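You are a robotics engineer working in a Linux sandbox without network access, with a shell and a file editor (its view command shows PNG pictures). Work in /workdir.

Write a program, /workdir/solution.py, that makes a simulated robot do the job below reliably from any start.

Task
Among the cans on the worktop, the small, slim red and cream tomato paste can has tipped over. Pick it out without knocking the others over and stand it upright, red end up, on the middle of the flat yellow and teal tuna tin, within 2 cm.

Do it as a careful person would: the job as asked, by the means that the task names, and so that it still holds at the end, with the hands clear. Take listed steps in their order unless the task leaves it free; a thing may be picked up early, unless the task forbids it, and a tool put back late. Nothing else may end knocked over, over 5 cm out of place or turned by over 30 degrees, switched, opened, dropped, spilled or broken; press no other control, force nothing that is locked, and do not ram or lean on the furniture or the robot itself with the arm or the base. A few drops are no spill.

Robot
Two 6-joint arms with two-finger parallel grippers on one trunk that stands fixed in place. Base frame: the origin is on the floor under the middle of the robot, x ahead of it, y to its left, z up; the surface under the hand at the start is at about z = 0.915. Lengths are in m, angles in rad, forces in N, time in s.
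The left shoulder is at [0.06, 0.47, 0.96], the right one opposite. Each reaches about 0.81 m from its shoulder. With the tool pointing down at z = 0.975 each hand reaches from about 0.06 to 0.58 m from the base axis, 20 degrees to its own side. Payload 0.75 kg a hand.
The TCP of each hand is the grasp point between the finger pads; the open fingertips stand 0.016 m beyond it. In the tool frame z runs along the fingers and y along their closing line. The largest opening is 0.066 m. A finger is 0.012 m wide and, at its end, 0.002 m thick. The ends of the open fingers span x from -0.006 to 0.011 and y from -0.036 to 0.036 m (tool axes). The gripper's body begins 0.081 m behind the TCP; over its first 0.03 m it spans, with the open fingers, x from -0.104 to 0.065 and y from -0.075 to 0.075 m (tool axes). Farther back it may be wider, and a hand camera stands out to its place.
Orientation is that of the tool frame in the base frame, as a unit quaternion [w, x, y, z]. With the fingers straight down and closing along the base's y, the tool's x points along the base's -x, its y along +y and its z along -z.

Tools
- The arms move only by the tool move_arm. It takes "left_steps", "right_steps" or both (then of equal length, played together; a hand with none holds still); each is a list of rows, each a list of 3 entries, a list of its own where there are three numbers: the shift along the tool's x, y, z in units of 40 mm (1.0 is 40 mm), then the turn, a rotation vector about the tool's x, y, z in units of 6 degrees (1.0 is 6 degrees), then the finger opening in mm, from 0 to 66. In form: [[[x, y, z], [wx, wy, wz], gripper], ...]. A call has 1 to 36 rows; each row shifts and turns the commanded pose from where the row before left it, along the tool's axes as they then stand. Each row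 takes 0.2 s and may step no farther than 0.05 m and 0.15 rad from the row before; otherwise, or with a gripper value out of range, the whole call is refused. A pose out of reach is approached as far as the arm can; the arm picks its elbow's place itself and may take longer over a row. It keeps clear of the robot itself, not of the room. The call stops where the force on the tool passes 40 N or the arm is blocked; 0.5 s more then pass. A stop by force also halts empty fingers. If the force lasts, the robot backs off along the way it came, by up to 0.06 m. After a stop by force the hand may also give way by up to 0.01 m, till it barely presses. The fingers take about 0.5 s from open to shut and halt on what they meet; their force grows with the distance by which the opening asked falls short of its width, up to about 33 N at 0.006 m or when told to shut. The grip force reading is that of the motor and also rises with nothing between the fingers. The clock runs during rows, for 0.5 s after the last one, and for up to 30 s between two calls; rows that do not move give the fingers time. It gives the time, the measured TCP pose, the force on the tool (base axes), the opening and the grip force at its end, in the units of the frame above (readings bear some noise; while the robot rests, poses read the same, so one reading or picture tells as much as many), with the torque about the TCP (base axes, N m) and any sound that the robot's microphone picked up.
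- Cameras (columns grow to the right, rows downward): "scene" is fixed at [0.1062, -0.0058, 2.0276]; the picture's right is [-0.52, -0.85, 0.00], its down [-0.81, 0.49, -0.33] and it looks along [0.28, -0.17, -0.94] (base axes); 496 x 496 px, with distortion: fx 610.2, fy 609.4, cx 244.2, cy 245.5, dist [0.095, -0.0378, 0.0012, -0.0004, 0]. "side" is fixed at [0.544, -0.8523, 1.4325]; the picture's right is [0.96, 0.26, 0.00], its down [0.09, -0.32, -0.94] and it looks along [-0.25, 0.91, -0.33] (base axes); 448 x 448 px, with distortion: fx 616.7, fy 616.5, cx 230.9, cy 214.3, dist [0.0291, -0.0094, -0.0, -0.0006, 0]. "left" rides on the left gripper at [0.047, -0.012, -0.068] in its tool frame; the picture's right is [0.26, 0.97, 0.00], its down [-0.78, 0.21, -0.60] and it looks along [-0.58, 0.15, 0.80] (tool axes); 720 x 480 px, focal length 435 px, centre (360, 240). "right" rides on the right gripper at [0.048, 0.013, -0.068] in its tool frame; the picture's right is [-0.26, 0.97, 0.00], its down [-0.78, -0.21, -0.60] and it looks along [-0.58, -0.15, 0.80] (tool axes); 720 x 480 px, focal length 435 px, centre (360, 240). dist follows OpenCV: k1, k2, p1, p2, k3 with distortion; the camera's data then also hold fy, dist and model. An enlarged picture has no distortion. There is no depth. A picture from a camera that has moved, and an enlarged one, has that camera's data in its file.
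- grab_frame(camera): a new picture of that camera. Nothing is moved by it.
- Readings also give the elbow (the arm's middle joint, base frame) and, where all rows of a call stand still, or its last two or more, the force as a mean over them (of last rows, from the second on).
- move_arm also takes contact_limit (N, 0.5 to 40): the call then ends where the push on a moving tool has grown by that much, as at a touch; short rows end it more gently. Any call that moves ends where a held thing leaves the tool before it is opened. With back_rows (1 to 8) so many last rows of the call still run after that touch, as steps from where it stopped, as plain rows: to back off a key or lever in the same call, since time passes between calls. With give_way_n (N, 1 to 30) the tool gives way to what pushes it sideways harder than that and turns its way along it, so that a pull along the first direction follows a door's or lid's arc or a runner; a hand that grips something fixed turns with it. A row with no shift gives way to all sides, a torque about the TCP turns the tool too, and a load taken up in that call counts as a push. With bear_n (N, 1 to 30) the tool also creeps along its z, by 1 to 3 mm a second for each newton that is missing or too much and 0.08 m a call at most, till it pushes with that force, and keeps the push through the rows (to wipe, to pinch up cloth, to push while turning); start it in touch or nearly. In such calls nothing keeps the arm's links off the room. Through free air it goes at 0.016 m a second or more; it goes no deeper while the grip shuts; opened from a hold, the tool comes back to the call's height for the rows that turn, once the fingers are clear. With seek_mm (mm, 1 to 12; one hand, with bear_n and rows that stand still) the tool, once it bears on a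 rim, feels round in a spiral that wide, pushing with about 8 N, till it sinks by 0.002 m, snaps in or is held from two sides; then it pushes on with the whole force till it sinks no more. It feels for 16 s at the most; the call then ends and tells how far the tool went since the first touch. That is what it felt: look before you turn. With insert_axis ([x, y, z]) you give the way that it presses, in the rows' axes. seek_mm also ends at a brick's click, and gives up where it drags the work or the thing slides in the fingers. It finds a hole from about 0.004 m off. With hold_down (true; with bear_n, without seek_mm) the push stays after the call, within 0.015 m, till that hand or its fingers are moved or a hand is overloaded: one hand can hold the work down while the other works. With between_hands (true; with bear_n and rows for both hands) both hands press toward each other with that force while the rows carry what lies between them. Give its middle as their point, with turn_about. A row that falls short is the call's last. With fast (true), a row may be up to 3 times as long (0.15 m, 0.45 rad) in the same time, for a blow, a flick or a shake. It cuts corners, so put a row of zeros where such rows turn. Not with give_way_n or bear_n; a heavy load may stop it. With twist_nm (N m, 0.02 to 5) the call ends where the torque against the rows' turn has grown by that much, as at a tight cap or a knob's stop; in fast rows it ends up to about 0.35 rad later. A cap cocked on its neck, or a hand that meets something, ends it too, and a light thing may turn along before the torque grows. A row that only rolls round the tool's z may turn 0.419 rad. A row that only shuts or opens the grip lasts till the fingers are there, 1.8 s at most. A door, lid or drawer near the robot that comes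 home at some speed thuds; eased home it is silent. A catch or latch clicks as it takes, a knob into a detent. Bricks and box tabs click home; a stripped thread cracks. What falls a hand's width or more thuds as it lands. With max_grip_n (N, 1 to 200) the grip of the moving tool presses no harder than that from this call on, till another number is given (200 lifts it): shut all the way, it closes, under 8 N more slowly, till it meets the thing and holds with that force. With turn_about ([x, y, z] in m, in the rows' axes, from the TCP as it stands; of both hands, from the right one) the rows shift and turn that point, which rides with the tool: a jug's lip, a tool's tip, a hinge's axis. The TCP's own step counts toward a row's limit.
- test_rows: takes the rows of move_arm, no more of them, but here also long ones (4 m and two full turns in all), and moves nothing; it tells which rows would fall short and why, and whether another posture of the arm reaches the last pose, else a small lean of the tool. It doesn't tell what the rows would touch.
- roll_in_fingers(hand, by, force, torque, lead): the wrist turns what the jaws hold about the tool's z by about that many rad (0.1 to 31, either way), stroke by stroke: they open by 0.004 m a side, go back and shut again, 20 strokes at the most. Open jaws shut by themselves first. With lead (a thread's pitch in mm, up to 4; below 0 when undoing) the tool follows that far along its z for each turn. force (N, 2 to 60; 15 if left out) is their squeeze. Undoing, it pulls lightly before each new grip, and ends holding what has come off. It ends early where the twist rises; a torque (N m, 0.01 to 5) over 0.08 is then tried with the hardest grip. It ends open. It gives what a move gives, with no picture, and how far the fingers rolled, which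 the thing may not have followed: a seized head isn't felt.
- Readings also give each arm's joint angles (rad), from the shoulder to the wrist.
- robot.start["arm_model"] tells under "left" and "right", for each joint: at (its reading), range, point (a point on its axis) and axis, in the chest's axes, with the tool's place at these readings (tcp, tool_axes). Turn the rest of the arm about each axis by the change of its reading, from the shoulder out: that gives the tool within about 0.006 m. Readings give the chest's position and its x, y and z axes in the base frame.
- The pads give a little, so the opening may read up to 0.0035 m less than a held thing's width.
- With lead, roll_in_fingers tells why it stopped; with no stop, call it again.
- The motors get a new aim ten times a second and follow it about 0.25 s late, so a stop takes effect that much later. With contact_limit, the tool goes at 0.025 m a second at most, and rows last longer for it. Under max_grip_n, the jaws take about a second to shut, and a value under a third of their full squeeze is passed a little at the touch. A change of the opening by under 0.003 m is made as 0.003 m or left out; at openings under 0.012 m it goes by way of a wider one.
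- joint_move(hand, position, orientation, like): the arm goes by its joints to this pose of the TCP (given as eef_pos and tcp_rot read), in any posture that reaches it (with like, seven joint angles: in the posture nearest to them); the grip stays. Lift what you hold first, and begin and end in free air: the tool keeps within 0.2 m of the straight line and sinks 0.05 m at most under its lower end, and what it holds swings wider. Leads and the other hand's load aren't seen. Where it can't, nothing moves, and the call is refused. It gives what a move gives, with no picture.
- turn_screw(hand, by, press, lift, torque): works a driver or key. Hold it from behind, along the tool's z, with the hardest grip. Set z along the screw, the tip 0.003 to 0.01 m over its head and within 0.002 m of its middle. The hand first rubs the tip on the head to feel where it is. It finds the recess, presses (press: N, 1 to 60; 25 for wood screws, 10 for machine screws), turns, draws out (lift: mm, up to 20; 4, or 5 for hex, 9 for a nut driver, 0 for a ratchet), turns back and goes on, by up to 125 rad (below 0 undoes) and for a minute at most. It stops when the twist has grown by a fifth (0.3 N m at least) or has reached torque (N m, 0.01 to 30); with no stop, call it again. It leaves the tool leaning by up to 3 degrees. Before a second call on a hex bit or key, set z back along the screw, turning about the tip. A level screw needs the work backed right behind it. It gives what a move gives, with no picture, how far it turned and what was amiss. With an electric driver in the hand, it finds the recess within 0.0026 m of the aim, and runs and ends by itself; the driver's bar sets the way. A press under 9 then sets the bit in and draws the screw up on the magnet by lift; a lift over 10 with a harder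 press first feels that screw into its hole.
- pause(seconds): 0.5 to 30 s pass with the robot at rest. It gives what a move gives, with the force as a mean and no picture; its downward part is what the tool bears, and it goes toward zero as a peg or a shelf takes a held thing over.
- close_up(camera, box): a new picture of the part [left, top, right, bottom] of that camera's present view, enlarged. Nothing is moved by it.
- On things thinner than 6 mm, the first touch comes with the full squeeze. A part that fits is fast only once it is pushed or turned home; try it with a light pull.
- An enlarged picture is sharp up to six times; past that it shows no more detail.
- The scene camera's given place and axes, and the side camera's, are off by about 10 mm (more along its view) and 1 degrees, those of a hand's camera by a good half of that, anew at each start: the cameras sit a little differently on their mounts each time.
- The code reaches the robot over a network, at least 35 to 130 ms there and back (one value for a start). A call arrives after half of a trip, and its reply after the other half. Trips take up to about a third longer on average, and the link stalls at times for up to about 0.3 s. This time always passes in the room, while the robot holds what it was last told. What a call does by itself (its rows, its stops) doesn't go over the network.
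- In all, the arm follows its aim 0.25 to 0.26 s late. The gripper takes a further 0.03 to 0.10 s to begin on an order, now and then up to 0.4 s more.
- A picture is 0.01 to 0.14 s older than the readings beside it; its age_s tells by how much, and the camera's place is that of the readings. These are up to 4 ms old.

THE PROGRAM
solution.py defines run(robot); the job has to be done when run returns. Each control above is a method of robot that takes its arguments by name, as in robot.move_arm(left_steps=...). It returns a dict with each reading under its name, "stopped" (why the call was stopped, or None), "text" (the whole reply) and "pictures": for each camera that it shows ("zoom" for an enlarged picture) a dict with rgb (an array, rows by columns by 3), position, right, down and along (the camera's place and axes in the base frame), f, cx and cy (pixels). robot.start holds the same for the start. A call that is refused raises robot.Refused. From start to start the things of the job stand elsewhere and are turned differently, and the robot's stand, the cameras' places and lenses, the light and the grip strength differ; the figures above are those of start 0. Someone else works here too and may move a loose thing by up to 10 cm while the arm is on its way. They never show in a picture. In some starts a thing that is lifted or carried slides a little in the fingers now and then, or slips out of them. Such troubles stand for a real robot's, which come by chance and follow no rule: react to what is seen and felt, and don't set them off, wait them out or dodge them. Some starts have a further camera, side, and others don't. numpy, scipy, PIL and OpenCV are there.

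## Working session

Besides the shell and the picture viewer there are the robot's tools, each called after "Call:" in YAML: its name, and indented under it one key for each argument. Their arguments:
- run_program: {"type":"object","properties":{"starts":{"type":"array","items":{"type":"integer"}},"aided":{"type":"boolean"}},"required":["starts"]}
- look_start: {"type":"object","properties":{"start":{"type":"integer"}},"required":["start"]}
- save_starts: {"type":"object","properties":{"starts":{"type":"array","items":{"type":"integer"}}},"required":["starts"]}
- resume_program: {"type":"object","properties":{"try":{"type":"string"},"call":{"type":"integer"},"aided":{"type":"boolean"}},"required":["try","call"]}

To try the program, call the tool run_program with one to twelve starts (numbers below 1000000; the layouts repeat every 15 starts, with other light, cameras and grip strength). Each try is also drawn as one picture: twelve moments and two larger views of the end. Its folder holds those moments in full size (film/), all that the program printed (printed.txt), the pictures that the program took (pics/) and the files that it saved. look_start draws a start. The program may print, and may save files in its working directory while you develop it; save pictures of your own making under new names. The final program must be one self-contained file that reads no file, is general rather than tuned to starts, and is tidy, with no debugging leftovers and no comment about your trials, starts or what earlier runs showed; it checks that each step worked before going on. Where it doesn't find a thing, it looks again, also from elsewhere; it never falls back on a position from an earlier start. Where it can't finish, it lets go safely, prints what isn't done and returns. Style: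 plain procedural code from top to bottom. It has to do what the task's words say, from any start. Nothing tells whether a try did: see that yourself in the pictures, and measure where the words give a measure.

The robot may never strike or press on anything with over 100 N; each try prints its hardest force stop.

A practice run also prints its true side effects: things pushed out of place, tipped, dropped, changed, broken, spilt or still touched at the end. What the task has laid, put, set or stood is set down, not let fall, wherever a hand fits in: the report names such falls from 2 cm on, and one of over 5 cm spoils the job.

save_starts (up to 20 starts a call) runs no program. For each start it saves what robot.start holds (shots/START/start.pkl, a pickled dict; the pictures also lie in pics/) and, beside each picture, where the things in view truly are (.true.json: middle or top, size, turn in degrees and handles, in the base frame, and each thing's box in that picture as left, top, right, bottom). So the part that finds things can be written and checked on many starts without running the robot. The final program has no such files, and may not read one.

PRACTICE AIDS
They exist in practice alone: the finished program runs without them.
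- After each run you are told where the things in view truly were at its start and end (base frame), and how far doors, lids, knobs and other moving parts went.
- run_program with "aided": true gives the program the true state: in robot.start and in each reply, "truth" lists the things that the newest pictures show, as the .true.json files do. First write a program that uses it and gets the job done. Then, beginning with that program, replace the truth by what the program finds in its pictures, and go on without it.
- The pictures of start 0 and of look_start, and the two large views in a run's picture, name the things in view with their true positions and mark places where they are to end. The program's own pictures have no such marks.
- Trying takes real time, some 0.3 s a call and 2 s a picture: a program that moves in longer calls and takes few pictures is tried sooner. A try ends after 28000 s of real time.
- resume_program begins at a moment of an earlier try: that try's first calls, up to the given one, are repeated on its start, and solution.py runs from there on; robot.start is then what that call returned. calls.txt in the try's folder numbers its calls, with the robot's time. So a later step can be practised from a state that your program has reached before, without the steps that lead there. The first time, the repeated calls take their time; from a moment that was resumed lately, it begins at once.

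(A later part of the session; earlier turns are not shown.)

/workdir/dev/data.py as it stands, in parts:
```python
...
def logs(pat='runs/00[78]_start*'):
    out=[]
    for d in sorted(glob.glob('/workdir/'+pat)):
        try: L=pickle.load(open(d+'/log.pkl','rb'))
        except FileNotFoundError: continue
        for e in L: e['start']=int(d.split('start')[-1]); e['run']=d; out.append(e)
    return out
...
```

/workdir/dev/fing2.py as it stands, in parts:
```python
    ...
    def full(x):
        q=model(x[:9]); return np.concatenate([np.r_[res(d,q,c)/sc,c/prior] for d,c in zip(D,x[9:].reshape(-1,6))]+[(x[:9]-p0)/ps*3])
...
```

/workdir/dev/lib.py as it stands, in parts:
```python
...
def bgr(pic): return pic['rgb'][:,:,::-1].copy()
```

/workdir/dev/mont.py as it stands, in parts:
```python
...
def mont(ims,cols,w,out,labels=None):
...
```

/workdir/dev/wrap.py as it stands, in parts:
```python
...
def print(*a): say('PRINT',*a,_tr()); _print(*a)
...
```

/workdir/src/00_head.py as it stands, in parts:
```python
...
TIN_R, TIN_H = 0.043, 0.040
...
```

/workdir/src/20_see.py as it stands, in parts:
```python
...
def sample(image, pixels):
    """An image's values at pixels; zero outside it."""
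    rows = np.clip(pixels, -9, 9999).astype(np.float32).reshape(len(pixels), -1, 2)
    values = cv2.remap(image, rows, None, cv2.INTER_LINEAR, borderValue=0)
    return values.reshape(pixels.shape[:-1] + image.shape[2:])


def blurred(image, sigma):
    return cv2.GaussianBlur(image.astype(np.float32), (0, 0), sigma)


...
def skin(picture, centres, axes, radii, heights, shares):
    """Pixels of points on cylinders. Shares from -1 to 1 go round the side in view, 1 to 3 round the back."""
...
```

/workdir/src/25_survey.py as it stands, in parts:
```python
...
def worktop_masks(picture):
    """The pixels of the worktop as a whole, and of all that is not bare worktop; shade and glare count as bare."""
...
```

```bash
cd /workdir && cat src/40_job.py; cat dev/wrap.py dev/only_survey.py dev/lib.py
```

```text
# ---------------------------------------------------------------- the job

def see_can(robot, state, hand, guess, aside):
    """The can's pose as the hand's camera shows it, if it is near the guess; else None."""
    for widen in (1.0, 1.4):
        picture = remounted(robot.grab_frame(camera=hand)["pictures"][hand], state[hand]["mount"])
        can = fit_can_near(picture, guess, widen * aside)
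        if (can["score"] > 0.3 and can["look"] > 0.95 and can["axis"] @ guess["axis"] > 0.85
                and np.linalg.norm(can["centre"] - guess["centre"]) < 2.6 * aside):
            return can
    return None


def see_held(robot, state, hand):
    """Bring the can's pose in the fingers up to date; it may have slid there."""
    arm = state[hand]
    if not holding(arm):
        raise Retry("the can is not in the fingers")
    place, axes, held = arm["place"], arm["axes"], arm["held"]
    can = see_can(robot, state, hand, dict(centre=place + axes @ held["centre"], axis=axes @ held["axis"]), 0.014)
    if can:
        arm["held"] = dict(centre=(can["centre"] - place) @ axes * [1, 0, 1], axis=unit(can["axis"] @ axes * [1, 0, 1]))


def take_can(robot, state, move):
    """Close in on the can in steps, aiming anew from each, and grip it. Gives its pose as the arm reads it."""
    hand, can, planned = move["hand"], move["can"], grasp_pose(move["can"], move["grasp"])[1]
    for share, aside in ((1.0, 0.022), (0.6, 0.008), (0.0, 0.005)):
        can = see_can(robot, state, hand, can, aside)
        if not can:
            raise Retry("the can is not where it was")
        place, axes = grasp_pose(can, move["grasp"])
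        go_to(robot, state, hand, posture(hand, place + share * move["entry"]["back"], axes, planned))
    set_grip(robot, state, hand, SHUT)
    state[hand]["held"] = move["held"]
    see_held(robot, state, hand)
    return can


def posture_over(state, hand, goal, axes, height):
    """The posture, with nearly these tool axes, in which the held can hangs this high over a pose."""
    held = state[hand]["held"]
    righted = Rotation.from_rotvec(np.cross(axes @ held["axis"], goal["axis"])).as_matrix() @ axes
    return posture(hand, goal["centre"] + height * UP - righted @ held["centre"], righted, axes)


def lower_to_touch(robot, state, hand, depth):
    """Go down in small steps till the hand stops following, then ease off. False if nothing is met."""
    arm = state[hand]
    start, axes, aim, heights = arm["place"], arm["axes"], arm["joints"], []
    for sunk in np.arange(0.004, depth + 0.012, 0.004):
        before, aim = aim, posture(hand, start - sunk * UP, axes)
        follow(robot, state, hand, line(hand, before, aim))
        heights.append(arm["place"][2])
        behind = heights[-1] - (start[2] - sunk)
        if behind > 0.014 or (behind > 0.007 and len(heights) > 2 and heights[-3] - heights[-1] < 0.0015):
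            send_rows(robot, state, hand, [[((behind - 0.002) * axes[2] / 0.04).tolist(), [0, 0, 0], arm["grip"]]])
            return True
    return False


def put_down(robot, state, hand, goal, axes, leeway):
    """Set the held can down at a pose and open; it has to meet its support within the leeway."""
    see_held(robot, state, hand)
    go_to(robot, state, hand, posture_over(state, hand, goal, axes, HOVER))
    if not lower_to_touch(robot, state, hand, HOVER + leeway):
        raise Retry("nothing bears the can")
    set_grip(robot, state, hand, OPEN)


def move_can(robot, state, world, move):
    """One pick-and-place. If the goal turns out not to be as it was seen, the can is put back."""
    hand, arm = move["hand"], state[move["hand"]]
    path = way_through_air(world, hand, arm["joints"], move["entry"]["far"], [move["can"]["centre"]])
    follow(robot, state, hand, path, 0.03)
    check_nothing_moved(robot, world)
    can = take_can(robot, state, move)

    # The fixed cameras and the arm's readings disagree by about the same shift at can and goal.
    shift = can["centre"] - move["can"]["centre"]
    goal = dict(centre=move["goal"]["centre"] + shift,
                axis=can["axis"] if can["axis"] @ move["goal"]["axis"] > 0.9 else move["goal"]["axis"])
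    places, axes, _ = forward(hand, move["across"])
    taken_with, rise = arm["axes"], places[2, 2] - places[3, 2]
    trail = [posture(hand, places[1] + shift, taken_with, axes[1])]
    try:
        check_nothing_moved(robot, world)
        follow(robot, state, hand, line(hand, arm["joints"], trail[0], 0.005))
        see_held(robot, state, hand)
        over = posture_over(state, hand, goal, axes[3], rise)
        follow(robot, state, hand, line(hand, arm["joints"], over, 0.005))
        trail.append(over)
        if move["goal"]["on_tin"]:
            check_tin_below(robot, world, dict(move["goal"], centre=move["goal"]["centre"] + rise * UP))
        put_down(robot, state, hand, goal, axes[3], 0.014 if move["goal"]["on_tin"] else 0.03)
    except Retry:
        if holding(arm):
            follow(robot, state, hand, line_through(hand, [arm["joints"], *trail[::-1]], 0.005))
            put_down(robot, state, hand, can, taken_with, 0.03)
            go_to(robot, state, hand, posture(hand, arm["place"] + move["entry"]["back"], arm["axes"]), 0.005)
        raise
    state["can_expected"] = move["goal"]["centre"]
    go_to(robot, state, hand, posture(hand, arm["place"] + move["leave"]["back"], arm["axes"]), 0.005)
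    far, far_axes, _ = forward(hand, move["leave"]["far"])
    follow(robot, state, hand, line(hand, arm["joints"], posture(hand, far[0] + shift, far_axes[0])))


def park(robot, state, world):
    """Set down whatever is still held, and take the hands back to where they began."""
    for hand in HANDS:
        arm = state[hand]
        if holding(arm):
            lower_to_touch(robot, state, hand, arm["place"][2] - TABLE - CAN_R)
            set_grip(robot, state, hand, OPEN)
        if np.abs(arm["joints"] - arm["home"]).max() > 0.1:
            path = swing(arm["joints"], arm["home"])
            if world:
                path = way_through_air(world, hand, arm["joints"], arm["home"], [state["can_expected"]])
            follow(robot, state, hand, path, 0.03)
        if arm["grip"] != OPEN:
            set_grip(robot, state, hand, OPEN)


def off_centre(world):
    """How far the can stands from the tin's middle; infinite unless it stands on the tin, red end up."""
    can = world["can"]
    return np.linalg.norm(can["centre"][:2] - world["tin"][:2]) if can["on_tin"] and can["axis"][2] > 0.8 else np.inf


def run(robot):
    state = {hand: dict(sense=np.zeros(6), grip=OPEN) for hand in HANDS}
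    state.update(can_expected=np.full(3, np.inf), tin_expected=np.full(3, np.inf))
    take_readings(state, robot.start)
    for hand in HANDS:
        state[hand].update(home=state[hand]["joints"], mount=find_mount(robot.start["pictures"][hand], state[hand]))

    world = None
    for attempts_left in range(ATTEMPTS, -1, -1):
        try:
            park(robot, state, world)
            world = survey(robot, state)
            if off_centre(world) < (0.011 if attempts_left else 0.017):
                print(f"Done: the can stands on the tin, red end up, {off_centre(world) * 1000:.0f} mm off its middle.")
                return
            if attempts_left:
                move_can(robot, state, world, choose_move(world))
        except (Retry, robot.Refused) as trouble:
            print(f"Starting over: {trouble}.")
    print("Not done: the can does not stand red end up on the middle of the tin.")


# ======== dev logging
import pickle as _pk, time as _tm
np.set_printoptions(precision=4,suppress=True,linewidth=200)
_LOG=[]; _OUT=[]; _T={}; _now=[0.0]
def say(*a): _OUT.append('%6.1f '%_now[0]+' '.join(str(x) for x in a))
class _Proxy:
    def __init__(s,r): s.r=r; s.start=r.start; s.Refused=r.Refused; _T.update({t['name']:t for t in r.start.get('truth',[])})
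    def __getattr__(s,n):
        def call(**k):
            r=getattr(s.r,n)(**k)
            if 'time' in r: _now[0]=r['time']
            _T.update({t['name']:t for t in r.get('truth',None) or []})
            if r.get('stopped'): say('STOP',r['stopped'])
            for p in (r.get('pictures') or {}).values(): _LOG.append(dict(tag=k.get('camera'),pic=p,truth={n:_T.get(n) for n in('tomato paste can','tuna can')},fits=[],t=_now[0]))
            return r
        return call
def _tr():
    c=_T.get('tomato paste can'); return '' if not c else f"TRUE {c['centre']} tilt {c['tilt']} tin {_T['tuna can']['centre']}"
def _spy(name,show):
    f=globals()[name]
    def g(*a,**k):
        t0=_tm.process_time(); r=f(*a,**k); show(r,_tm.process_time()-t0,*a,**k); return r
    globals()[name]=g
def _fit(kind):
    def show(r,dt,pic,guess,*a,**k):
        _LOG[-1]['fits'].append(dict(kind=kind,pose=r,guess=guess,cam={n:v for n,v in pic.items() if n!='rgb'}))
        say(f"#{len(_LOG)-1}",kind,'%.2f'%r['score'],'%.2f'%r.get('look',guess.get('score',0)),r['centre'],r['axis'].round(2),'d',((r['centre']-guess['centre'])*1000).round().astype(int))
    return show
for _n,_k in (('fit_can','can'),('fit_tin','tin'),('fit_can_near','near')): _spy(_n,_fit(_k))
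def _move(m,dt,world):
    P=forward(m['hand'],m['across'])[0]; ang=lambda v: int(round(np.degrees(np.arctan2(v[1],v[0])))) if abs(v[2])<0.5 else 'v%.0f'%np.degrees(np.arccos(-v[2]))
    say(f"MOVE {m['hand']} lean {np.degrees(m['grasp']['lean']):.0f} from {ang(m['grasp']['toward'])} to {ang(m['release']['toward'])} goal {m['goal']['centre']} lift {P[1]-P[0]} {dt:.1f}s")
_spy('choose_move',_move)
def _sv(w,dt,*a): say('SURVEY',w['can']['centre'],w['can']['axis'].round(2),'tin',w['tin'],'off',off_centre(w),_tr()); _LOG[-1]['world']={k:(v.astype(np.float16) if k.startswith('to_') else v) for k,v in w.items()}
_spy('survey',_sv)
_spy('see_held',lambda r,dt,robot,state,h: say('held',(state[h]['held']['centre']*1000).round(),'%.0f'%np.degrees(np.arctan2(-state[h]['held']['axis'][2],-state[h]['held']['axis'][0])),'w',state[h]['width']))
_z=[0]
_lt=lower_to_touch
def lower_to_touch(robot,state,h,depth):
    p=state[h]['place']; r=_lt(robot,state,h,depth); say('lower',r,((state[h]['place']-p)*1000).round(1)); return r
_print=print
def print(*a): say('PRINT',*a,_tr()); _print(*a)
_run=run
def run(robot):
    try: _run(_Proxy(robot))
    finally: _pk.dump(_LOG,open('log.pkl','wb')); open('out.txt','w').write('\n'.join(_OUT)+'\n')
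def _run(robot):
    ov=from_above(robot); top,th=worktop_masks(ov); wt=distance_to(covered(top,ov,TABLE))<0.02; whole=robot.start['pictures']['scene']; no=np.full(3,np.inf)
    say(_tr())
    can=confirm(robot,'scene',whole,likely_cans(ov,wt)[:8],no,fit_can,0,9)
    tin=confirm(robot,'scene',whole,likely_tins(ov,wt,can)[:5],no,partial(fit_tin,can=can),0,9)
    for dx,dy in ((0,0.15),(0,-0.15)): from_above(robot,WORK_CENTRE+[dx,dy,0],0.22)
import sys,time,glob; sys.path.insert(0,'/workdir/dev')
for f in sorted(glob.glob('/workdir/src/*.py')): exec(compile(open(f).read(),f,'exec'))
from data import *; from mont import mont
np.set_printoptions(precision=4,suppress=True,linewidth=200)
def tpose(t):
    ax=level(np.radians(t['yaw']-90)) if 45<t['tilt']<135 else UP*np.sign(90-t['tilt'])
    return dict(centre=np.array(t['centre']),axis=ax)
def draw(im,pic,pose,R=CAN_R,H=CAN_H,col=(0,255,0),band=True):
    run=np.linspace(-1,1,40); c=pose['centre'][None]; a=pose['axis'][None]
    rise=(pic['position']-pose['centre'])@pose['axis']/(H/2)
    cv=[(R,H/2,run),(R,-H/2,run),(R,run*H/2,1),(R,run*H/2,-1)]+([(R,h,run) for h in RED_BAND] if band else [])
    if abs(rise)>1: cv+=[(R,np.sign(rise)*H/2,run+2)]+[(R*b,np.sign(rise)*H/2,2*run+1) for b in LID_BEADS]
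    for q in cv:
        uv=skin(pic,c,a,*[np.array(x,float) for x in np.broadcast_arrays(*q)])[0]
        cv2.polylines(im,[np.round(np.clip(uv,-5000,5000)*16).astype(np.int32)],False,col,1,cv2.LINE_AA,4)
    return im
def bgr(pic): return pic['rgb'][:,:,::-1].copy()
```

```bash
cd /workdir && for d in runs/010_start*; do echo == $d; cat $d/out.txt; done; cat dev/data.py; cat dev/t_maps.py
```

```text
== runs/010_start12
   0.0 TRUE [0.48, 0.106, 0.942] tilt 90 tin [0.436, -0.161, 0.935]
   0.0 #1 can 1.40 1.10 [0.4895 0.1119 0.9771] [-1.   -0.01  0.06] d [ 5  0 35]
   0.0 #2 can 1.22 0.81 [0.4506 0.1442 0.833 ] [ 0.01 -1.   -0.02] d [ -17    4 -109]
   0.0 #3 can 0.77 0.57 [0.5769 0.1166 1.018 ] [ 0.02 -0.02  1.  ] d [-7  1 60]
   0.0 #4 can 0.61 0.52 [0.5905 0.2613 0.9559] [ 0.07 -0.11  0.99] d [-2  1 -2]
   0.0 #5 can 0.34 0.52 [ 0.6201 -0.2451  0.9857] [0.01 0.05 1.  ] d [ 4  7 28]
   0.0 #6 can 0.62 0.51 [ 0.6056 -0.0071  0.9501] [-0.04  0.02  1.  ] d [  2 -11  -7]
   0.0 #7 can 0.74 0.48 [0.4298 0.2589 1.0126] [ 0.17 -0.13  0.98] d [ 6 -9 55]
   0.0 #8 can 0.61 0.47 [ 0.5663 -0.1382  1.0057] [0.02 0.17 0.99] d [ 2 10 48]
   0.0 #9 tin 0.78 0.75 [0.5696 0.122  0.893 ] [ 0. -0.  1.] d [  2   2 -42]
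   0.0 #10 tin -0.05 0.72 [ 0.6172 -0.2979  0.836 ] [0.01 0.03 1.  ] d [  1 -30 -99]
   0.0 #11 tin 0.76 0.66 [ 0.4445 -0.1524  0.953 ] [0.01 0.   1.  ] d [ 0  4 18]
   0.0 #12 tin 0.52 0.55 [ 0.6088 -0.0138  0.9103] [0.04 0.02 1.  ] d [  1  -2 -25]
   0.0 #13 tin 0.21 0.54 [0.4135 0.2724 0.8791] [-0.   -0.03  1.  ] d [-14   4 -56]
== runs/010_start15
   0.0 TRUE [0.48, 0.006, 0.942] tilt 90 tin [0.464, -0.099, 0.935]
   0.0 #1 can 1.59 1.14 [ 0.4814 -0.0152  0.976 ] [-1.   -0.01  0.07] d [ 5  1 34]
   0.0 #2 can 1.14 0.86 [ 0.4413 -0.0372  0.8796] [-0.02  1.   -0.05] d [ -7  -5 -62]
   0.0 #3 can 0.30 0.51 [0.7523 0.2592 0.97  ] [-0.09 -0.15  0.99] d [-4 -9 13]
   0.0 #4 can 0.55 0.51 [ 0.4717 -0.1185  0.9828] [-0.06  0.12  0.99] d [ 4  1 25]
   0.0 #5 can 0.61 0.49 [0.5829 0.1225 0.9606] [0.06 0.01 1.  ] d [-5 10  3]
   0.0 #6 can 0.79 0.49 [ 0.5677 -0.0097  1.0062] [0.03 0.04 1.  ] d [ 0  6 49]
   0.0 #7 can 0.59 0.47 [ 0.599  -0.1402  0.9726] [-0.04  0.16  0.99] d [-1  4 15]
   0.0 #8 can 0.78 0.46 [0.4219 0.1283 0.9996] [ 0.15 -0.02  0.99] d [10 -4 42]
   0.0 #9 tin 0.77 0.78 [ 0.4635 -0.1215  0.9503] [ 0.01 -0.    1.  ] d [ 4  3 15]
   0.0 #10 tin 0.64 0.66 [ 0.5608 -0.0211  0.8767] [0.01 0.   1.  ] d [ -3  -5 -58]
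   0.0 #11 tin 0.33 0.55 [ 0.6026 -0.1516  0.8891] [-0.    0.01  1.  ] d [ -1  -8 -46]
   0.0 #12 tin 0.43 0.55 [0.4134 0.1328 0.9393] [-0.01  0.    1.  ] d [-7 -3  4]
   0.0 #13 tin 0.41 0.52 [ 0.6136 -0.405   0.9168] [ 0.   -0.01  1.  ] d [ -6 -17 -18]
== runs/010_start19
   0.0 TRUE [0.48, 0.106, 0.942] tilt 90 tin [0.46, -0.133, 0.935]
   0.0 #1 can 1.35 1.08 [0.4757 0.1048 0.9306] [-0.98  0.01  0.2 ] d [ -8   1 -11]
   0.0 #2 can 1.35 0.79 [0.4787 0.1042 0.9419] [-0.98 -0.01  0.2 ] d [31  0  0]
   0.0 #3 can 0.81 0.54 [0.5723 0.1075 1.0078] [ 0.14 -0.04  0.99] d [ 4 -5 50]
   0.0 #4 can 0.61 0.54 [ 0.5914 -0.0135  0.9447] [ 0.06 -0.01  1.  ] d [ -5  -5 -13]
   0.0 #5 can 0.40 0.51 [ 0.6265 -0.2578  1.0063] [0.04 0.06 1.  ] d [10  6 49]
   0.0 #6 can 0.48 0.51 [0.289  0.3854 0.9836] [-0.04 -0.11  0.99] d [ 9  1 26]
   0.0 #7 can 0.63 0.49 [ 0.5561 -0.1464  0.9994] [0.13 0.14 0.98] d [ 4 -2 42]
   0.0 #8 can 0.58 0.48 [0.5842 0.2555 0.9448] [ 0.08 -0.14  0.99] d [ -4   4 -13]
   0.0 #9 tin 0.51 0.70 [0.553  0.1177 0.8783] [-0.03  0.    1.  ] d [-15   6 -57]
   0.0 #10 tin -0.07 0.69 [ 0.597  -0.3056  0.8358] [0.01 0.03 1.  ] d [-11 -26 -99]
   0.0 #11 tin 0.76 0.68 [ 0.463  -0.1335  0.9482] [0.01 0.   1.  ] d [ 3  2 13]
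   0.0 #12 tin 0.50 0.63 [ 0.5917 -0.0226  0.8995] [ 0.02 -0.    1.  ] d [ -4  -3 -35]
   0.0 #13 tin 0.45 0.50 [ 0.5443 -0.15    0.9068] [-0.02 -0.    1.  ] d [ -4  -2 -28]
== runs/010_start22
   0.0 TRUE [0.43, 0.056, 0.942] tilt 90 tin [0.336, -0.16, 0.935]
   0.0 #1 can 1.56 1.16 [0.4436 0.0367 0.9404] [-1.    0.   -0.01] d [ 0  1 -2]
   0.0 #2 can 1.56 0.85 [0.4424 0.0367 0.9432] [-1.    0.   -0.01] d [34  1  1]
   0.0 #3 can 0.67 0.67 [0.4508 0.037  0.9495] [-0.05  0.05  1.  ] d [-1 -3 -8]
   0.0 #4 can 0.58 0.62 [ 0.537  -0.2189  0.9643] [-0.06 -0.02  1.  ] d [-3  5  7]
   0.0 #5 can 0.34 0.55 [ 0.5521 -0.34    0.9694] [-0.04 -0.02  1.  ] d [-8  0 12]
   0.0 #6 can 0.57 0.54 [ 0.3349 -0.1609  0.9649] [-0.1   0.05  0.99] d [ 7 -1  7]
   0.0 #7 can 0.39 0.53 [ 0.5177 -0.4534  0.9677] [ 0.08 -0.07  0.99] d [-10   7  10]
   0.0 #8 can 0.46 0.52 [ 0.557  -0.0825  1.0088] [-0.13  0.02  0.99] d [-23  10  51]
   0.0 #9 tin 0.77 0.74 [ 0.3499 -0.1796  0.9256] [0.   0.02 1.  ] d [ 6 -4 -9]
   0.0 #10 tin 0.38 0.70 [ 0.7624 -0.2053  0.961 ] [-0.01 -0.01  1.  ] d [-18   7  26]
   0.0 #11 tin 0.47 0.54 [0.596  0.0344 0.8735] [-0.  0.  1.] d [ 28  -2 -61]
   0.0 #12 tin 0.13 0.53 [ 0.6154 -0.3772  0.8733] [-0.01  0.    1.  ] d [ 31 -25 -62]
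   0.0 #13 tin 0.31 0.51 [ 0.5823 -0.2534  0.8922] [0.01 0.   1.  ] d [ 22 -13 -43]
== runs/010_start24
   0.0 TRUE [0.48, 0.006, 0.942] tilt 90 tin [0.391, -0.053, 0.935]
   0.0 #1 can 1.46 1.20 [0.4812 0.011  0.9424] [-1.   -0.01  0.01] d [ 1 -1  0]
   0.0 #2 can 1.47 0.83 [0.4807 0.011  0.9434] [-1.   -0.01  0.01] d [37 -1  1]
   0.0 #3 can 0.64 0.66 [0.4984 0.0109 0.9336] [-0.08 -0.05  1.  ] d [ 10   3 -24]
   0.0 #4 can 0.47 0.55 [ 0.5638 -0.2365  0.9865] [-0.1  -0.06  0.99] d [-12   7  29]
   0.0 #5 can 0.54 0.54 [ 0.3521 -0.039   1.0381] [-0.11  0.01  0.99] d [-20  -3  81]
   0.0 #6 can 0.62 0.48 [0.3975 0.1359 1.061 ] [0.07 0.02 1.  ] d [-35 -20 104]
   0.0 #7 can 0.33 0.46 [ 0.6091 -0.3675  0.9349] [-0.03 -0.03  1.  ] d [ 13  -8 -23]
   0.0 #8 can 0.46 0.46 [ 0.5989 -0.1089  0.9813] [0.02 0.06 1.  ] d [-21   3  24]
   0.0 #9 tin 0.77 0.72 [ 0.3894 -0.0476  0.9448] [-0.03 -0.02  1.  ] d [-3 -4 10]
   0.0 #10 tin 0.54 0.57 [0.636  0.0235 0.882 ] [-0.  0.  1.] d [ 28   4 -53]
   0.0 #11 tin 0.27 0.52 [ 0.6555 -0.389   0.8897] [0.   0.01 1.  ] d [ 35 -17 -45]
   0.0 #12 tin 0.39 0.50 [ 0.6107 -0.2587  0.8961] [ 0.   -0.01  1.  ] d [ 11  -3 -39]
   0.0 #13 tin 0.38 0.47 [ 0.7927 -0.2311  0.96  ] [ 0.   -0.01  1.  ] d [-3  9 25]
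== runs/010_start26
   0.0 TRUE [0.43, 0.006, 0.942] tilt 90 tin [0.277, -0.079, 0.935]
   0.0 #1 can 1.58 1.29 [0.428  0.0167 0.9504] [-1.    0.    0.02] d [-4  1  8]
   0.0 #2 can 1.58 0.93 [0.427  0.0169 0.9526] [-1.    0.    0.02] d [31  1 11]
   0.0 #3 can 0.77 0.72 [0.4432 0.0165 0.9395] [-0.03 -0.06 -1.  ] d [  3  -4 -18]
   0.0 #4 can 0.59 0.61 [ 0.5235 -0.2444  0.966 ] [-0.02  0.01  1.  ] d [-4  4  8]
   0.0 #5 can 0.34 0.55 [ 0.5283 -0.3499  0.9896] [-0.03 -0.03  1.  ] d [-20   6  32]
   0.0 #6 can 0.49 0.54 [ 0.5406 -0.1018  1.019 ] [-0.14  0.03  0.99] d [-27  14  61]
   0.0 #7 can 0.56 0.54 [ 0.2621 -0.0523  0.9767] [-0.    0.02  1.  ] d [ 2  0 19]
   0.0 #8 can 0.55 0.52 [0.3712 0.1618 1.0251] [-0.09 -0.06  0.99] d [-25  -2  68]
   0.0 #9 tin 0.82 0.77 [ 0.2744 -0.0675  0.9414] [-0. -0.  1.] d [2 0 6]
   0.0 #10 tin 0.36 0.71 [ 0.7553 -0.226   0.9482] [-0.01 -0.    1.  ] d [-9  6 13]
   0.0 #11 tin 0.33 0.54 [ 0.5984 -0.3994  0.8971] [0. 0. 1.] d [ 18 -15 -38]
   0.0 #12 tin 0.60 0.53 [0.5807 0.0064 0.8849] [0.01 0.01 1.  ] d [ 25  -6 -50]
   0.0 #13 tin 0.35 0.46 [ 0.5579 -0.2752  0.8901] [-0.01 -0.02  1.  ] d [ 18 -11 -45]
== runs/010_start27
   0.0 TRUE [0.48, 0.106, 0.942] tilt 90 tin [0.436, -0.161, 0.935]
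   0.0 #1 can 1.67 1.27 [0.4609 0.1218 0.9672] [-1.   -0.03  0.07] d [ 1 -2 25]
   0.0 #2 can 1.14 0.79 [0.4007 0.1439 0.8301] [ 0.99  0.01 -0.12] d [ -19   20 -112]
   0.0 #3 can 0.47 0.57 [ 0.5999 -0.2289  1.0035] [-0.08  0.09  0.99] d [ 4  7 46]
   0.0 #4 can 0.75 0.55 [0.4281 0.1435 0.9242] [ 0.12 -0.11  0.99] d [ -4   3 -33]
   0.0 #5 can 0.81 0.54 [0.5504 0.1304 1.0145] [ 0.01 -0.12  0.99] d [ 2 -6 57]
   0.0 #6 can 0.64 0.53 [0.5792 0.0111 1.0376] [-0.03 -0.    1.  ] d [ 3 -1 80]
   0.0 #7 can 0.61 0.50 [ 0.5446 -0.1213  0.9963] [0.   0.06 1.  ] d [ 1  7 39]
   0.0 #8 can 0.31 0.50 [ 0.7792 -0.1221  0.9598] [-0.14  0.08  0.99] d [-5 -6  2]
   0.0 #9 tin 0.57 0.83 [ 0.5981 -0.2524  0.9377] [0.02 0.01 1.  ] d [2 0 3]
   0.0 #10 tin 0.46 0.76 [0.5427 0.1509 0.8742] [0.01 0.   1.  ] d [ -5  15 -61]
   0.0 #11 tin 0.44 0.73 [ 0.7965 -0.1112  0.9717] [-0.01 -0.    1.  ] d [ 0  9 37]
   0.0 #12 tin 0.76 0.73 [ 0.4204 -0.1415  0.9452] [0.   0.02 1.  ] d [ 4 -2 10]
   0.0 #13 tin 0.45 0.61 [ 0.5801 -0.3849  0.9355] [0.01 0.01 1.  ] d [4 3 0]
== runs/010_start29
   0.0 TRUE [0.43, 0.056, 0.942] tilt 90 tin [0.408, -0.243, 0.935]
   0.0 #1 can 1.39 1.10 [0.4205 0.0444 0.961 ] [-1.   -0.03  0.08] d [ 4 -4 19]
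   0.0 #2 can 1.15 0.79 [0.3499 0.0551 0.8193] [ 0.98  0.01 -0.18] d [ -30    7 -123]
   0.0 #3 can 0.82 0.57 [0.5073 0.0526 0.9993] [ 0.06 -0.03  1.  ] d [-5 -3 42]
   0.0 #4 can 0.62 0.56 [ 0.5387 -0.0643  1.0259] [-0.01  0.04  1.  ] d [ 7  8 68]
   0.0 #5 can 0.37 0.53 [ 0.5565 -0.2975  0.9941] [ 0.01 -0.    1.  ] d [ 1 15 37]
   0.0 #6 can 0.62 0.50 [0.3567 0.1974 0.9856] [ 0.19 -0.17  0.97] d [ 5 -3 28]
   0.0 #7 can 0.60 0.50 [0.5205 0.1969 0.9489] [ 0.02 -0.13  0.99] d [ 0  5 -9]
   0.0 #8 can 0.62 0.49 [ 0.5008 -0.2016  0.9965] [0.06 0.15 0.99] d [ 1  6 39]
   0.0 #9 tin 0.51 0.76 [0.495  0.0607 0.8805] [ 0.03 -0.02  1.  ] d [ -9   5 -55]
   0.0 #10 tin 0.43 0.74 [ 0.761  -0.1844  0.9736] [-0.02  0.01  1.  ] d [ 1  8 39]
   0.0 #11 tin 0.73 0.72 [ 0.4009 -0.2516  0.9439] [0.01 0.03 1.  ] d [1 0 9]
   0.0 #12 tin 0.06 0.72 [ 0.5494 -0.3534  0.8576] [0.   0.01 1.  ] d [ -3 -21 -77]
   0.0 #13 tin 0.48 0.58 [ 0.5325 -0.0783  0.8895] [0.06 0.   1.  ] d [  1  -2 -45]
import pickle,glob,json,numpy as np,cv2
def logs(pat='runs/00[78]_start*'):
    out=[]
    for d in sorted(glob.glob('/workdir/'+pat)):
        try: L=pickle.load(open(d+'/log.pkl','rb'))
        except FileNotFoundError: continue
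        for e in L: e['start']=int(d.split('start')[-1]); e['run']=d; out.append(e)
    return out
def fake_zoom(pic,P,half):
    d=np.array(P)-pic['position']; z=d@pic['along']; n=496
    u=pic['cx']+pic['f']*d@pic['right']/z; v=pic['cy']+pic['f']*d@pic['down']/z
    w=min(pic['f']*half/z,n/2); u=np.clip(u,w,n-w); v=np.clip(v,w,n-w); k=n/2/w
    new=dict(pic); new['f']=pic['f']*k; new['cx']=(pic['cx']-(u-w))*k; new['cy']=(pic['cy']-(v-w))*k
    K=np.array([[pic['f'],0,pic['cx']-.5],[0,pic['fy'],pic['cy']-.5],[0,0,1]]); K2=np.array([[new['f'],0,new['cx']-.5],[0,new['f'],new['cy']-.5],[0,0,1]])
    m=cv2.initUndistortRectifyMap(K,pic['dist'],None,K2,(n,n),cv2.CV_32FC1); new['rgb']=cv2.remap(pic['rgb'],m[0],m[1],cv2.INTER_CUBIC,borderMode=cv2.BORDER_REPLICATE)
    for k in('dist','fy','model'): new.pop(k)
    return new
def shots(rng=range(40)):
    out=[]
    for i in rng:
        s=pickle.load(open(f'/workdir/shots/{i}/start.pkl','rb'))
        T=json.load(open(glob.glob(f'/workdir/shots/{i}/pics/*scene.true.json')[0]))
        T=[v for v in T.values() if isinstance(v,list) and v and isinstance(v[0],dict)][0]
        out.append(dict(tag='0survey',start=i,s=s,pic=fake_zoom(s['pictures']['scene'],[0.42,-0.03,0.94],0.40),truth={t['name']:t for t in T}))
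    return out
exec(open('/workdir/dev/lib.py').read())
exec(open('/workdir/dev/truthworld.py').read())
E=shots(range(int(sys.argv[1]),int(sys.argv[2]))); ims=[]
for e in E:
    pic=e['pic']; t0=time.time(); top,th=worktop_masks(pic); wt=distance_to(covered(top,pic,TABLE))<0.02
    tt=tpose(e['truth']['tuna can']); tc=tpose(e['truth']['tomato paste can'])
    can=likely_cans(pic,wt)[0]; off=(can['centre']-tc['centre'])*[1,1,0]; can['axis']=tc['axis']
    tin=min(likely_tins(pic,wt,can),key=lambda p:np.linalg.norm(p['centre']-tt['centre']-off))['centre']+UP*0.02
    w=dict(worktop_maps(pic,top,th,can,tin),can=can,tin=tin); t1=time.time()
    W=truth_world(can['centre'],can['axis'],tin,can['centre'])
    try: m=choose_move(w)
    except Retry: m=None
    room=None
    if m:
        h=m['hand']; path=np.vstack([line(h,m['entry']['far'],m['entry']['near']),line_through(h,[m['entry']['near']]+m['across']+[m['leave']['near'],m['leave']['far']])])
        c,r=arm_balls(h,path); room=(gaps(W,c)-r[:,None]).min((0,1))
    print(e['start'],'%.1f %.1fs'%(t1-t0,time.time()-t1),describe(m).split(' q ')[0],room)
    im=np.zeros(w['to_tall'].shape+(3,),np.uint8); im[w['to_edge']>0]=90; im[w['to_things']<0]=(0,140,140); im[w['to_tall']<0]=(0,0,220); im[np.abs(W['to_tall'])<0.0012]=255; im[np.abs(W['to_edge'])<0.0012]=255
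    px=lambda p: tuple(int(v) for v in ((p[:2]-MAP_LOW)/MAP_CELL)[::-1])
    cv2.circle(im,px(tin),21,(0,255,0)); cv2.line(im,px(can['centre']-can['axis']*0.042),px(can['centre']+can['axis']*0.042),(0,255,0),2)
    if m: cv2.circle(im,px(m['goal']['centre']),13,(255,255,0))
    ims.append(im[30:290,30:430])
mont(ims,5,400,'pics/m.png',[e['start'] for e in E])
```

```bash
cd /workdir && cat > dev/v1.py <<'EOF'
exec(open('/workdir/dev/lib.py').read())
E=logs('runs/010_start*'); ims=[]; lab=[]
for e in E:
    for f in e['fits']:
        if f['kind']=='tin' and (f['pose']['score']>0.55):
            im=bgr(e['pic']); ims.append(im); lab.append('%d %.2f'%(e['start'],f['pose']['score']))
print(len(ims))
mont(ims,4,380,'pics/m.png',lab)
EOF
python3 dev/v1.py
```

```text
12
```

View /workdir/pics/m.png

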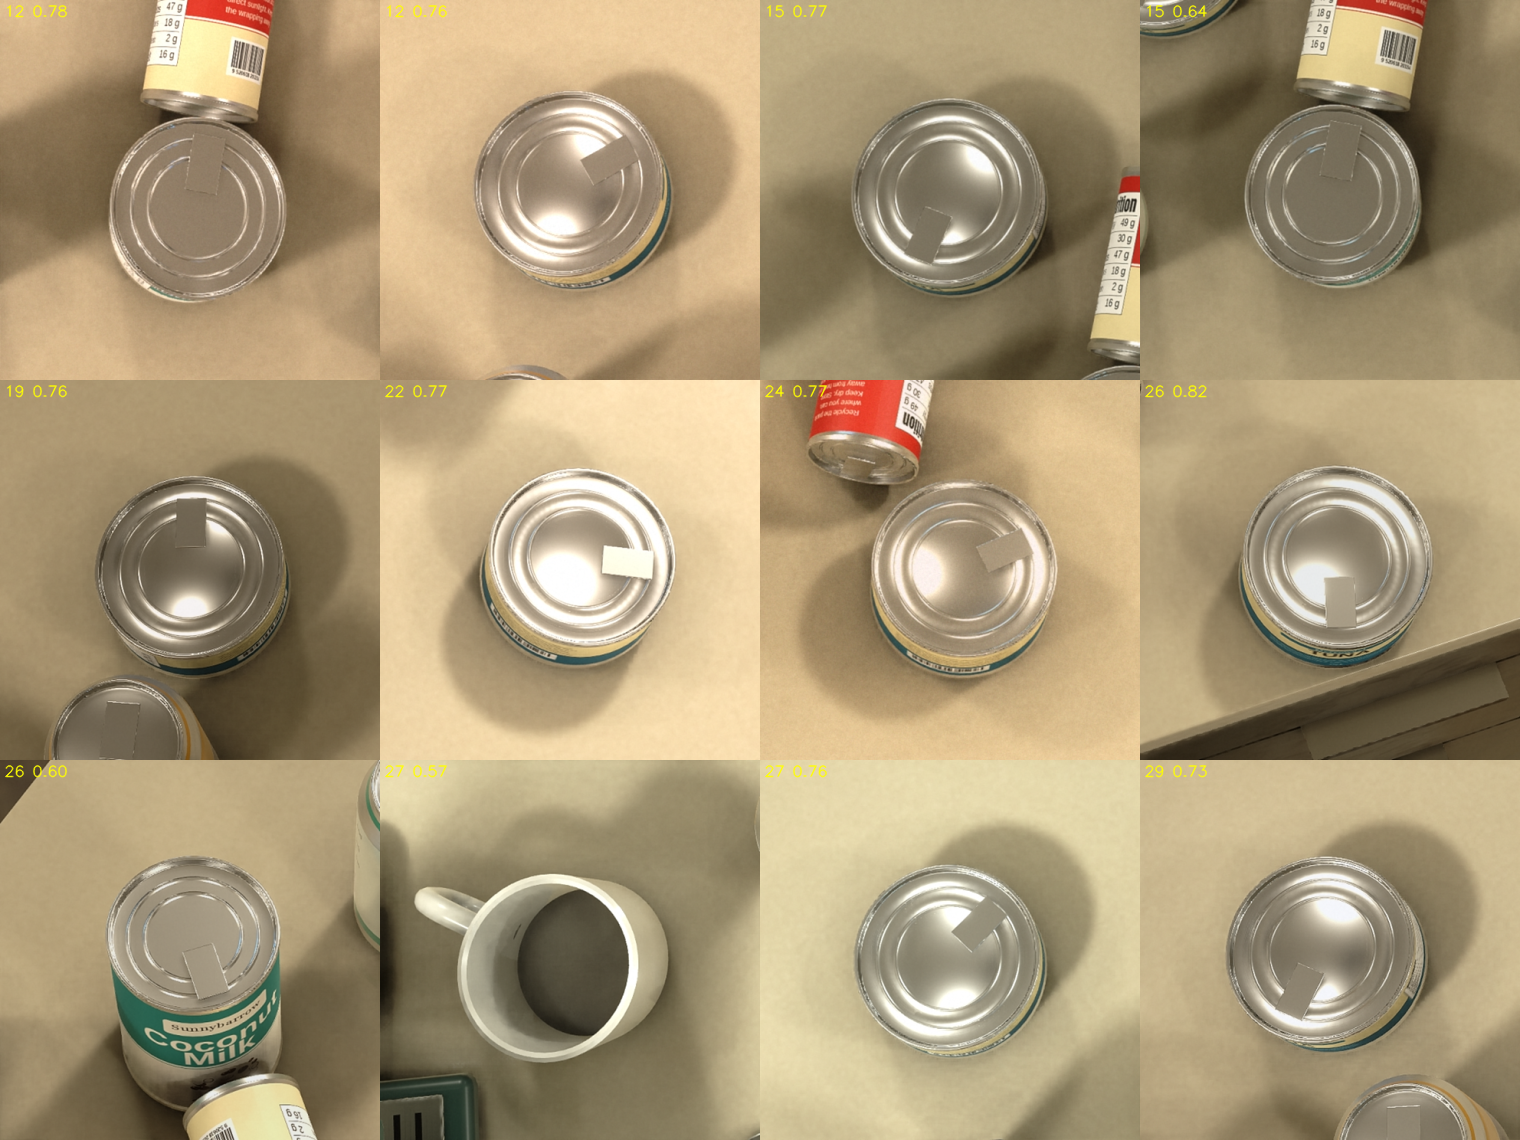

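```bash
cd /workdir && cat > dev/v2.py <<'EOF'
exec(open('/workdir/dev/lib.py').read())
import pickle
ims=[];lab=[]
for d in sorted(glob.glob('runs/010_start*')):
    L=pickle.load(open(d+'/log.pkl','rb')); pic=L[0]['pic']
    top,th=worktop_masks(pic); im=bgr(pic)
    for m,c in((top,(255,0,0)),(th,(0,255,0))):
        cv2.drawContours(im,cv2.findContours(m,cv2.RETR_LIST,cv2.CHAIN_APPROX_NONE)[0],-1,c,1)
    ims.append(im); lab.append(d[-7:])
    print(pic['rgb'].shape,pic['f'],L[-1]['pic']['f'])
mont(ims,4,496,'pics/m.png',lab)
EOF
python3 dev/v2.py
```

```text
(496, 496, 3) 669.8 1279.5
(496, 496, 3) 675.5 1289.9
(496, 496, 3) 666.7 1266.3
(496, 496, 3) 702.9 1341.2
(496, 496, 3) 693.8 1296.8
(496, 496, 3) 706.0 1354.0
(496, 496, 3) 673.7 1275.5
(496, 496, 3) 662.4 1255.7
```

View /workdir/pics/m.png

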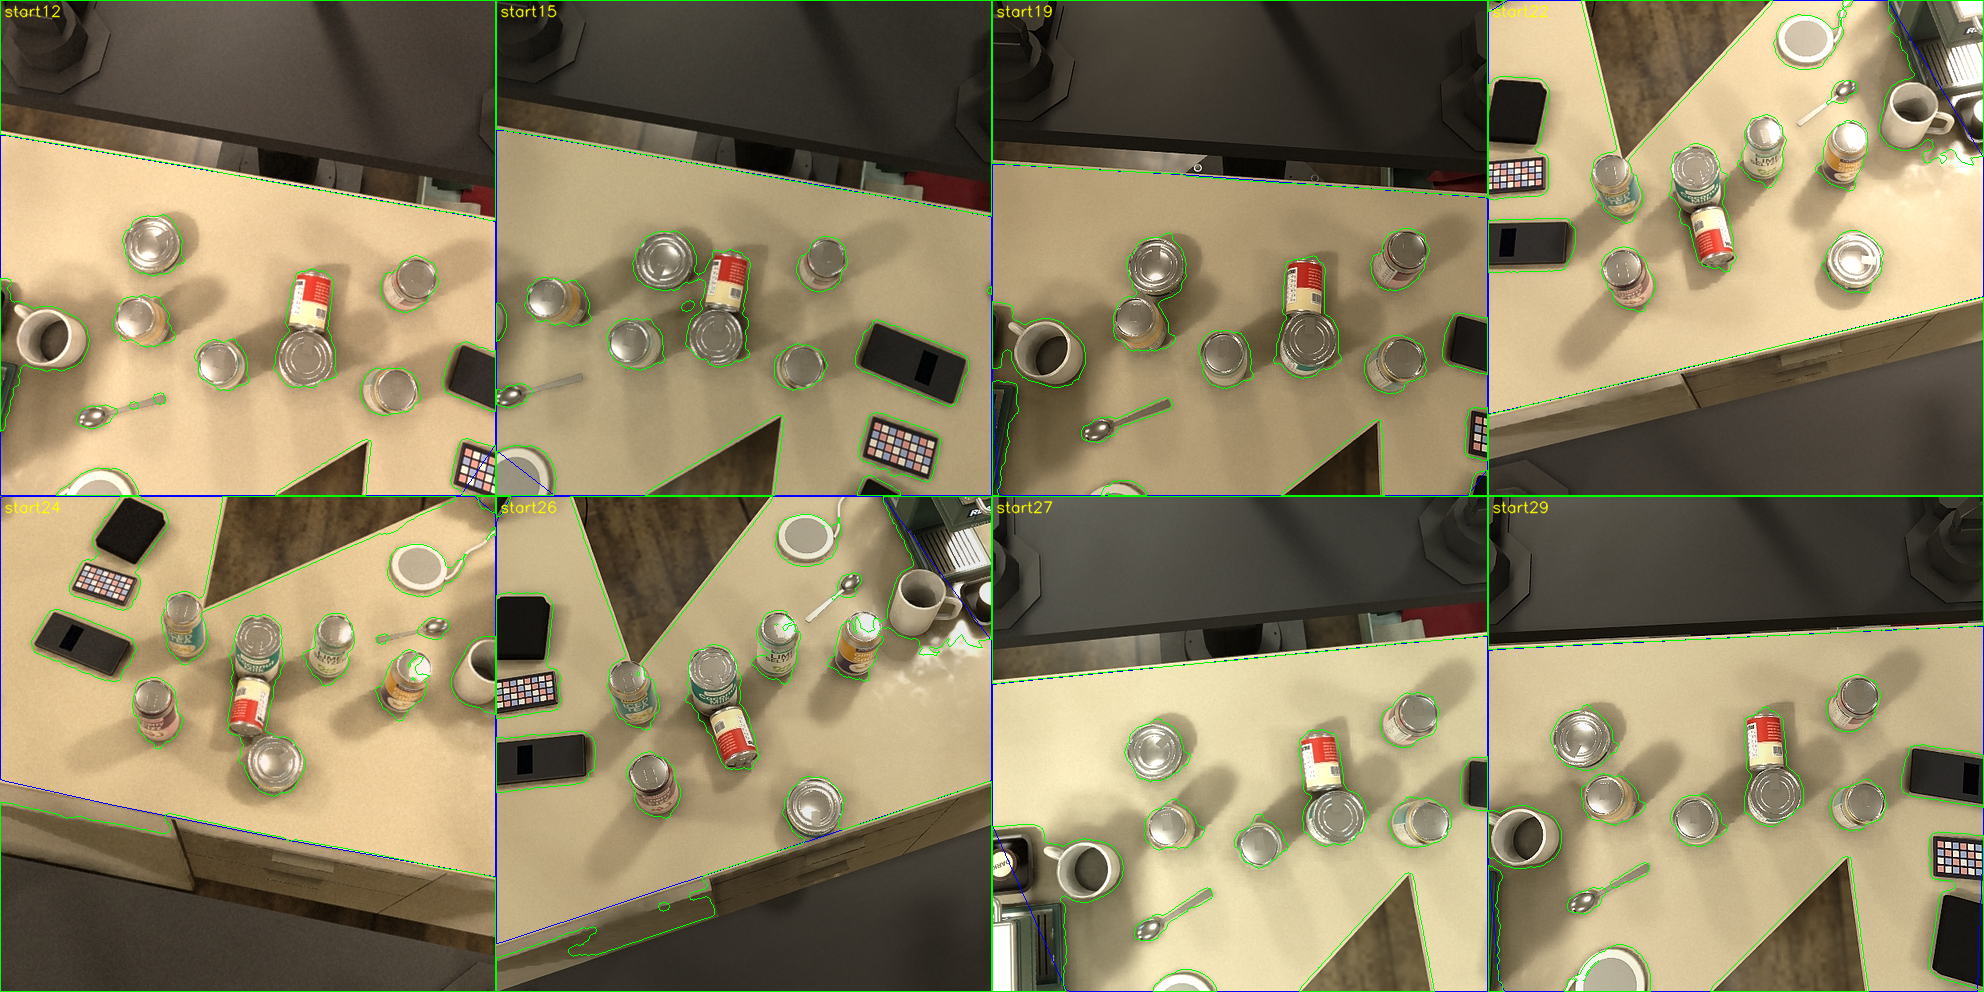

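```bash
cd /workdir && cat > dev/v3.py <<'EOF'
exec(open('/workdir/dev/lib.py').read())
E=logs('runs/010_start*')
for e in E:
    for f in e['fits']:
        if f['kind']=='tin' and (f['pose']['score']>0.45):
            pic=e['pic']; p=f['pose']
            sh=np.tile(np.linspace(-0.7,0.7,15),4); h=np.repeat(np.linspace(-0.016,-0.005,4),15)
            uv=skin(pic,p['centre'][None],p['axis'][None],np.full(60,TIN_R),h,sh)
            c=sample(blurred(pic['rgb'],0.7),uv)[0]; r,g,b=c.T
            teal=np.clip((np.minimum(b-r,b-0.85*g)/(b+8)),0,1)
            true=np.linalg.norm(p['centre'][:2]-e['truth']['tuna can']['centre'][:2])<0.04
            print(e['start'],true,'%.2f'%p['score'],np.median(c,0).round(),np.percentile((b-r)/(b+8),[25,50,75]).round(2),np.percentile(b/g,[25,50,75]).round(2), np.mean((b>1.1*r)&(b>0.9*g)).round(2))
EOF
python3 dev/v3.py
```

```text
12 False 0.78 [231. 209. 178.] [-0.32 -0.28 -0.26] [0.83 0.85 0.86] 0.0
12 True 0.76 [85. 90. 78.] [-0.21 -0.12  0.11] [0.84 0.86 0.91] 0.27
12 False 0.52 [126. 106.  75.] [-0.69 -0.61 -0.49] [0.68 0.71 0.76] 0.0
15 True 0.77 [67. 74. 59.] [-0.29 -0.19  0.01] [0.78 0.82 0.86] 0.12
15 False 0.64 [114. 116.  93.] [-0.36 -0.19 -0.13] [0.76 0.8  0.83] 0.0
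19 False 0.51 [ 94. 105.  83.] [-0.23 -0.14  0.23] [0.79 0.81 0.87] 0.0
19 True 0.76 [46. 47. 38.] [-0.28 -0.17  0.02] [0.75 0.82 0.86] 0.2
19 False 0.50 [124. 109.  81.] [-0.51 -0.49 -0.48] [0.73 0.74 0.74] 0.0
19 False 0.45 [85. 72. 47.] [-0.72 -0.67 -0.45] [0.63 0.67 0.78] 0.0
22 True 0.77 [84. 95. 88.] [-0.19 -0.08  0.09] [0.84 0.89 0.92] 0.28
22 False 0.47 [ 74. 117.  94.] [-0.01  0.22  0.3 ] [0.79 0.8  0.82] 0.0
24 True 0.77 [88. 95. 79.] [-0.25 -0.12  0.04] [0.82 0.85 0.89] 0.17
24 False 0.54 [ 68. 120.  94.] [-0.05  0.22  0.31] [0.77 0.78 0.8 ] 0.0
26 True 0.82 [50. 76. 72.] [0.15 0.27 0.34] [0.91 0.96 1.  ] 0.78
26 False 0.60 [55. 97. 77.] [0.01 0.24 0.39] [0.78 0.8  0.81] 0.0
27 False 0.57 [160. 148. 116.] [-0.45 -0.35 -0.34] [0.73 0.78 0.79] 0.0
27 False 0.46 [222. 220. 200.] [-0.08 -0.05  0.16] [0.84 0.91 0.94] 0.0
27 True 0.76 [117. 125. 105.] [-0.16 -0.12  0.02] [0.84 0.86 0.89] 0.1
27 False 0.45 [30. 26. 17.] [-0.54 -0.47 -0.39] [0.64 0.66 0.73] 0.0
29 False 0.51 [219. 211. 190.] [-0.14 -0.13 -0.11] [0.84 0.9  0.91] 0.0
29 True 0.73 [76. 86. 76.] [-0.17 -0.05  0.2 ] [0.84 0.88 0.95] 0.33
29 False 0.48 [141. 129. 100.] [-0.4  -0.38 -0.37] [0.76 0.78 0.78] 0.0
```

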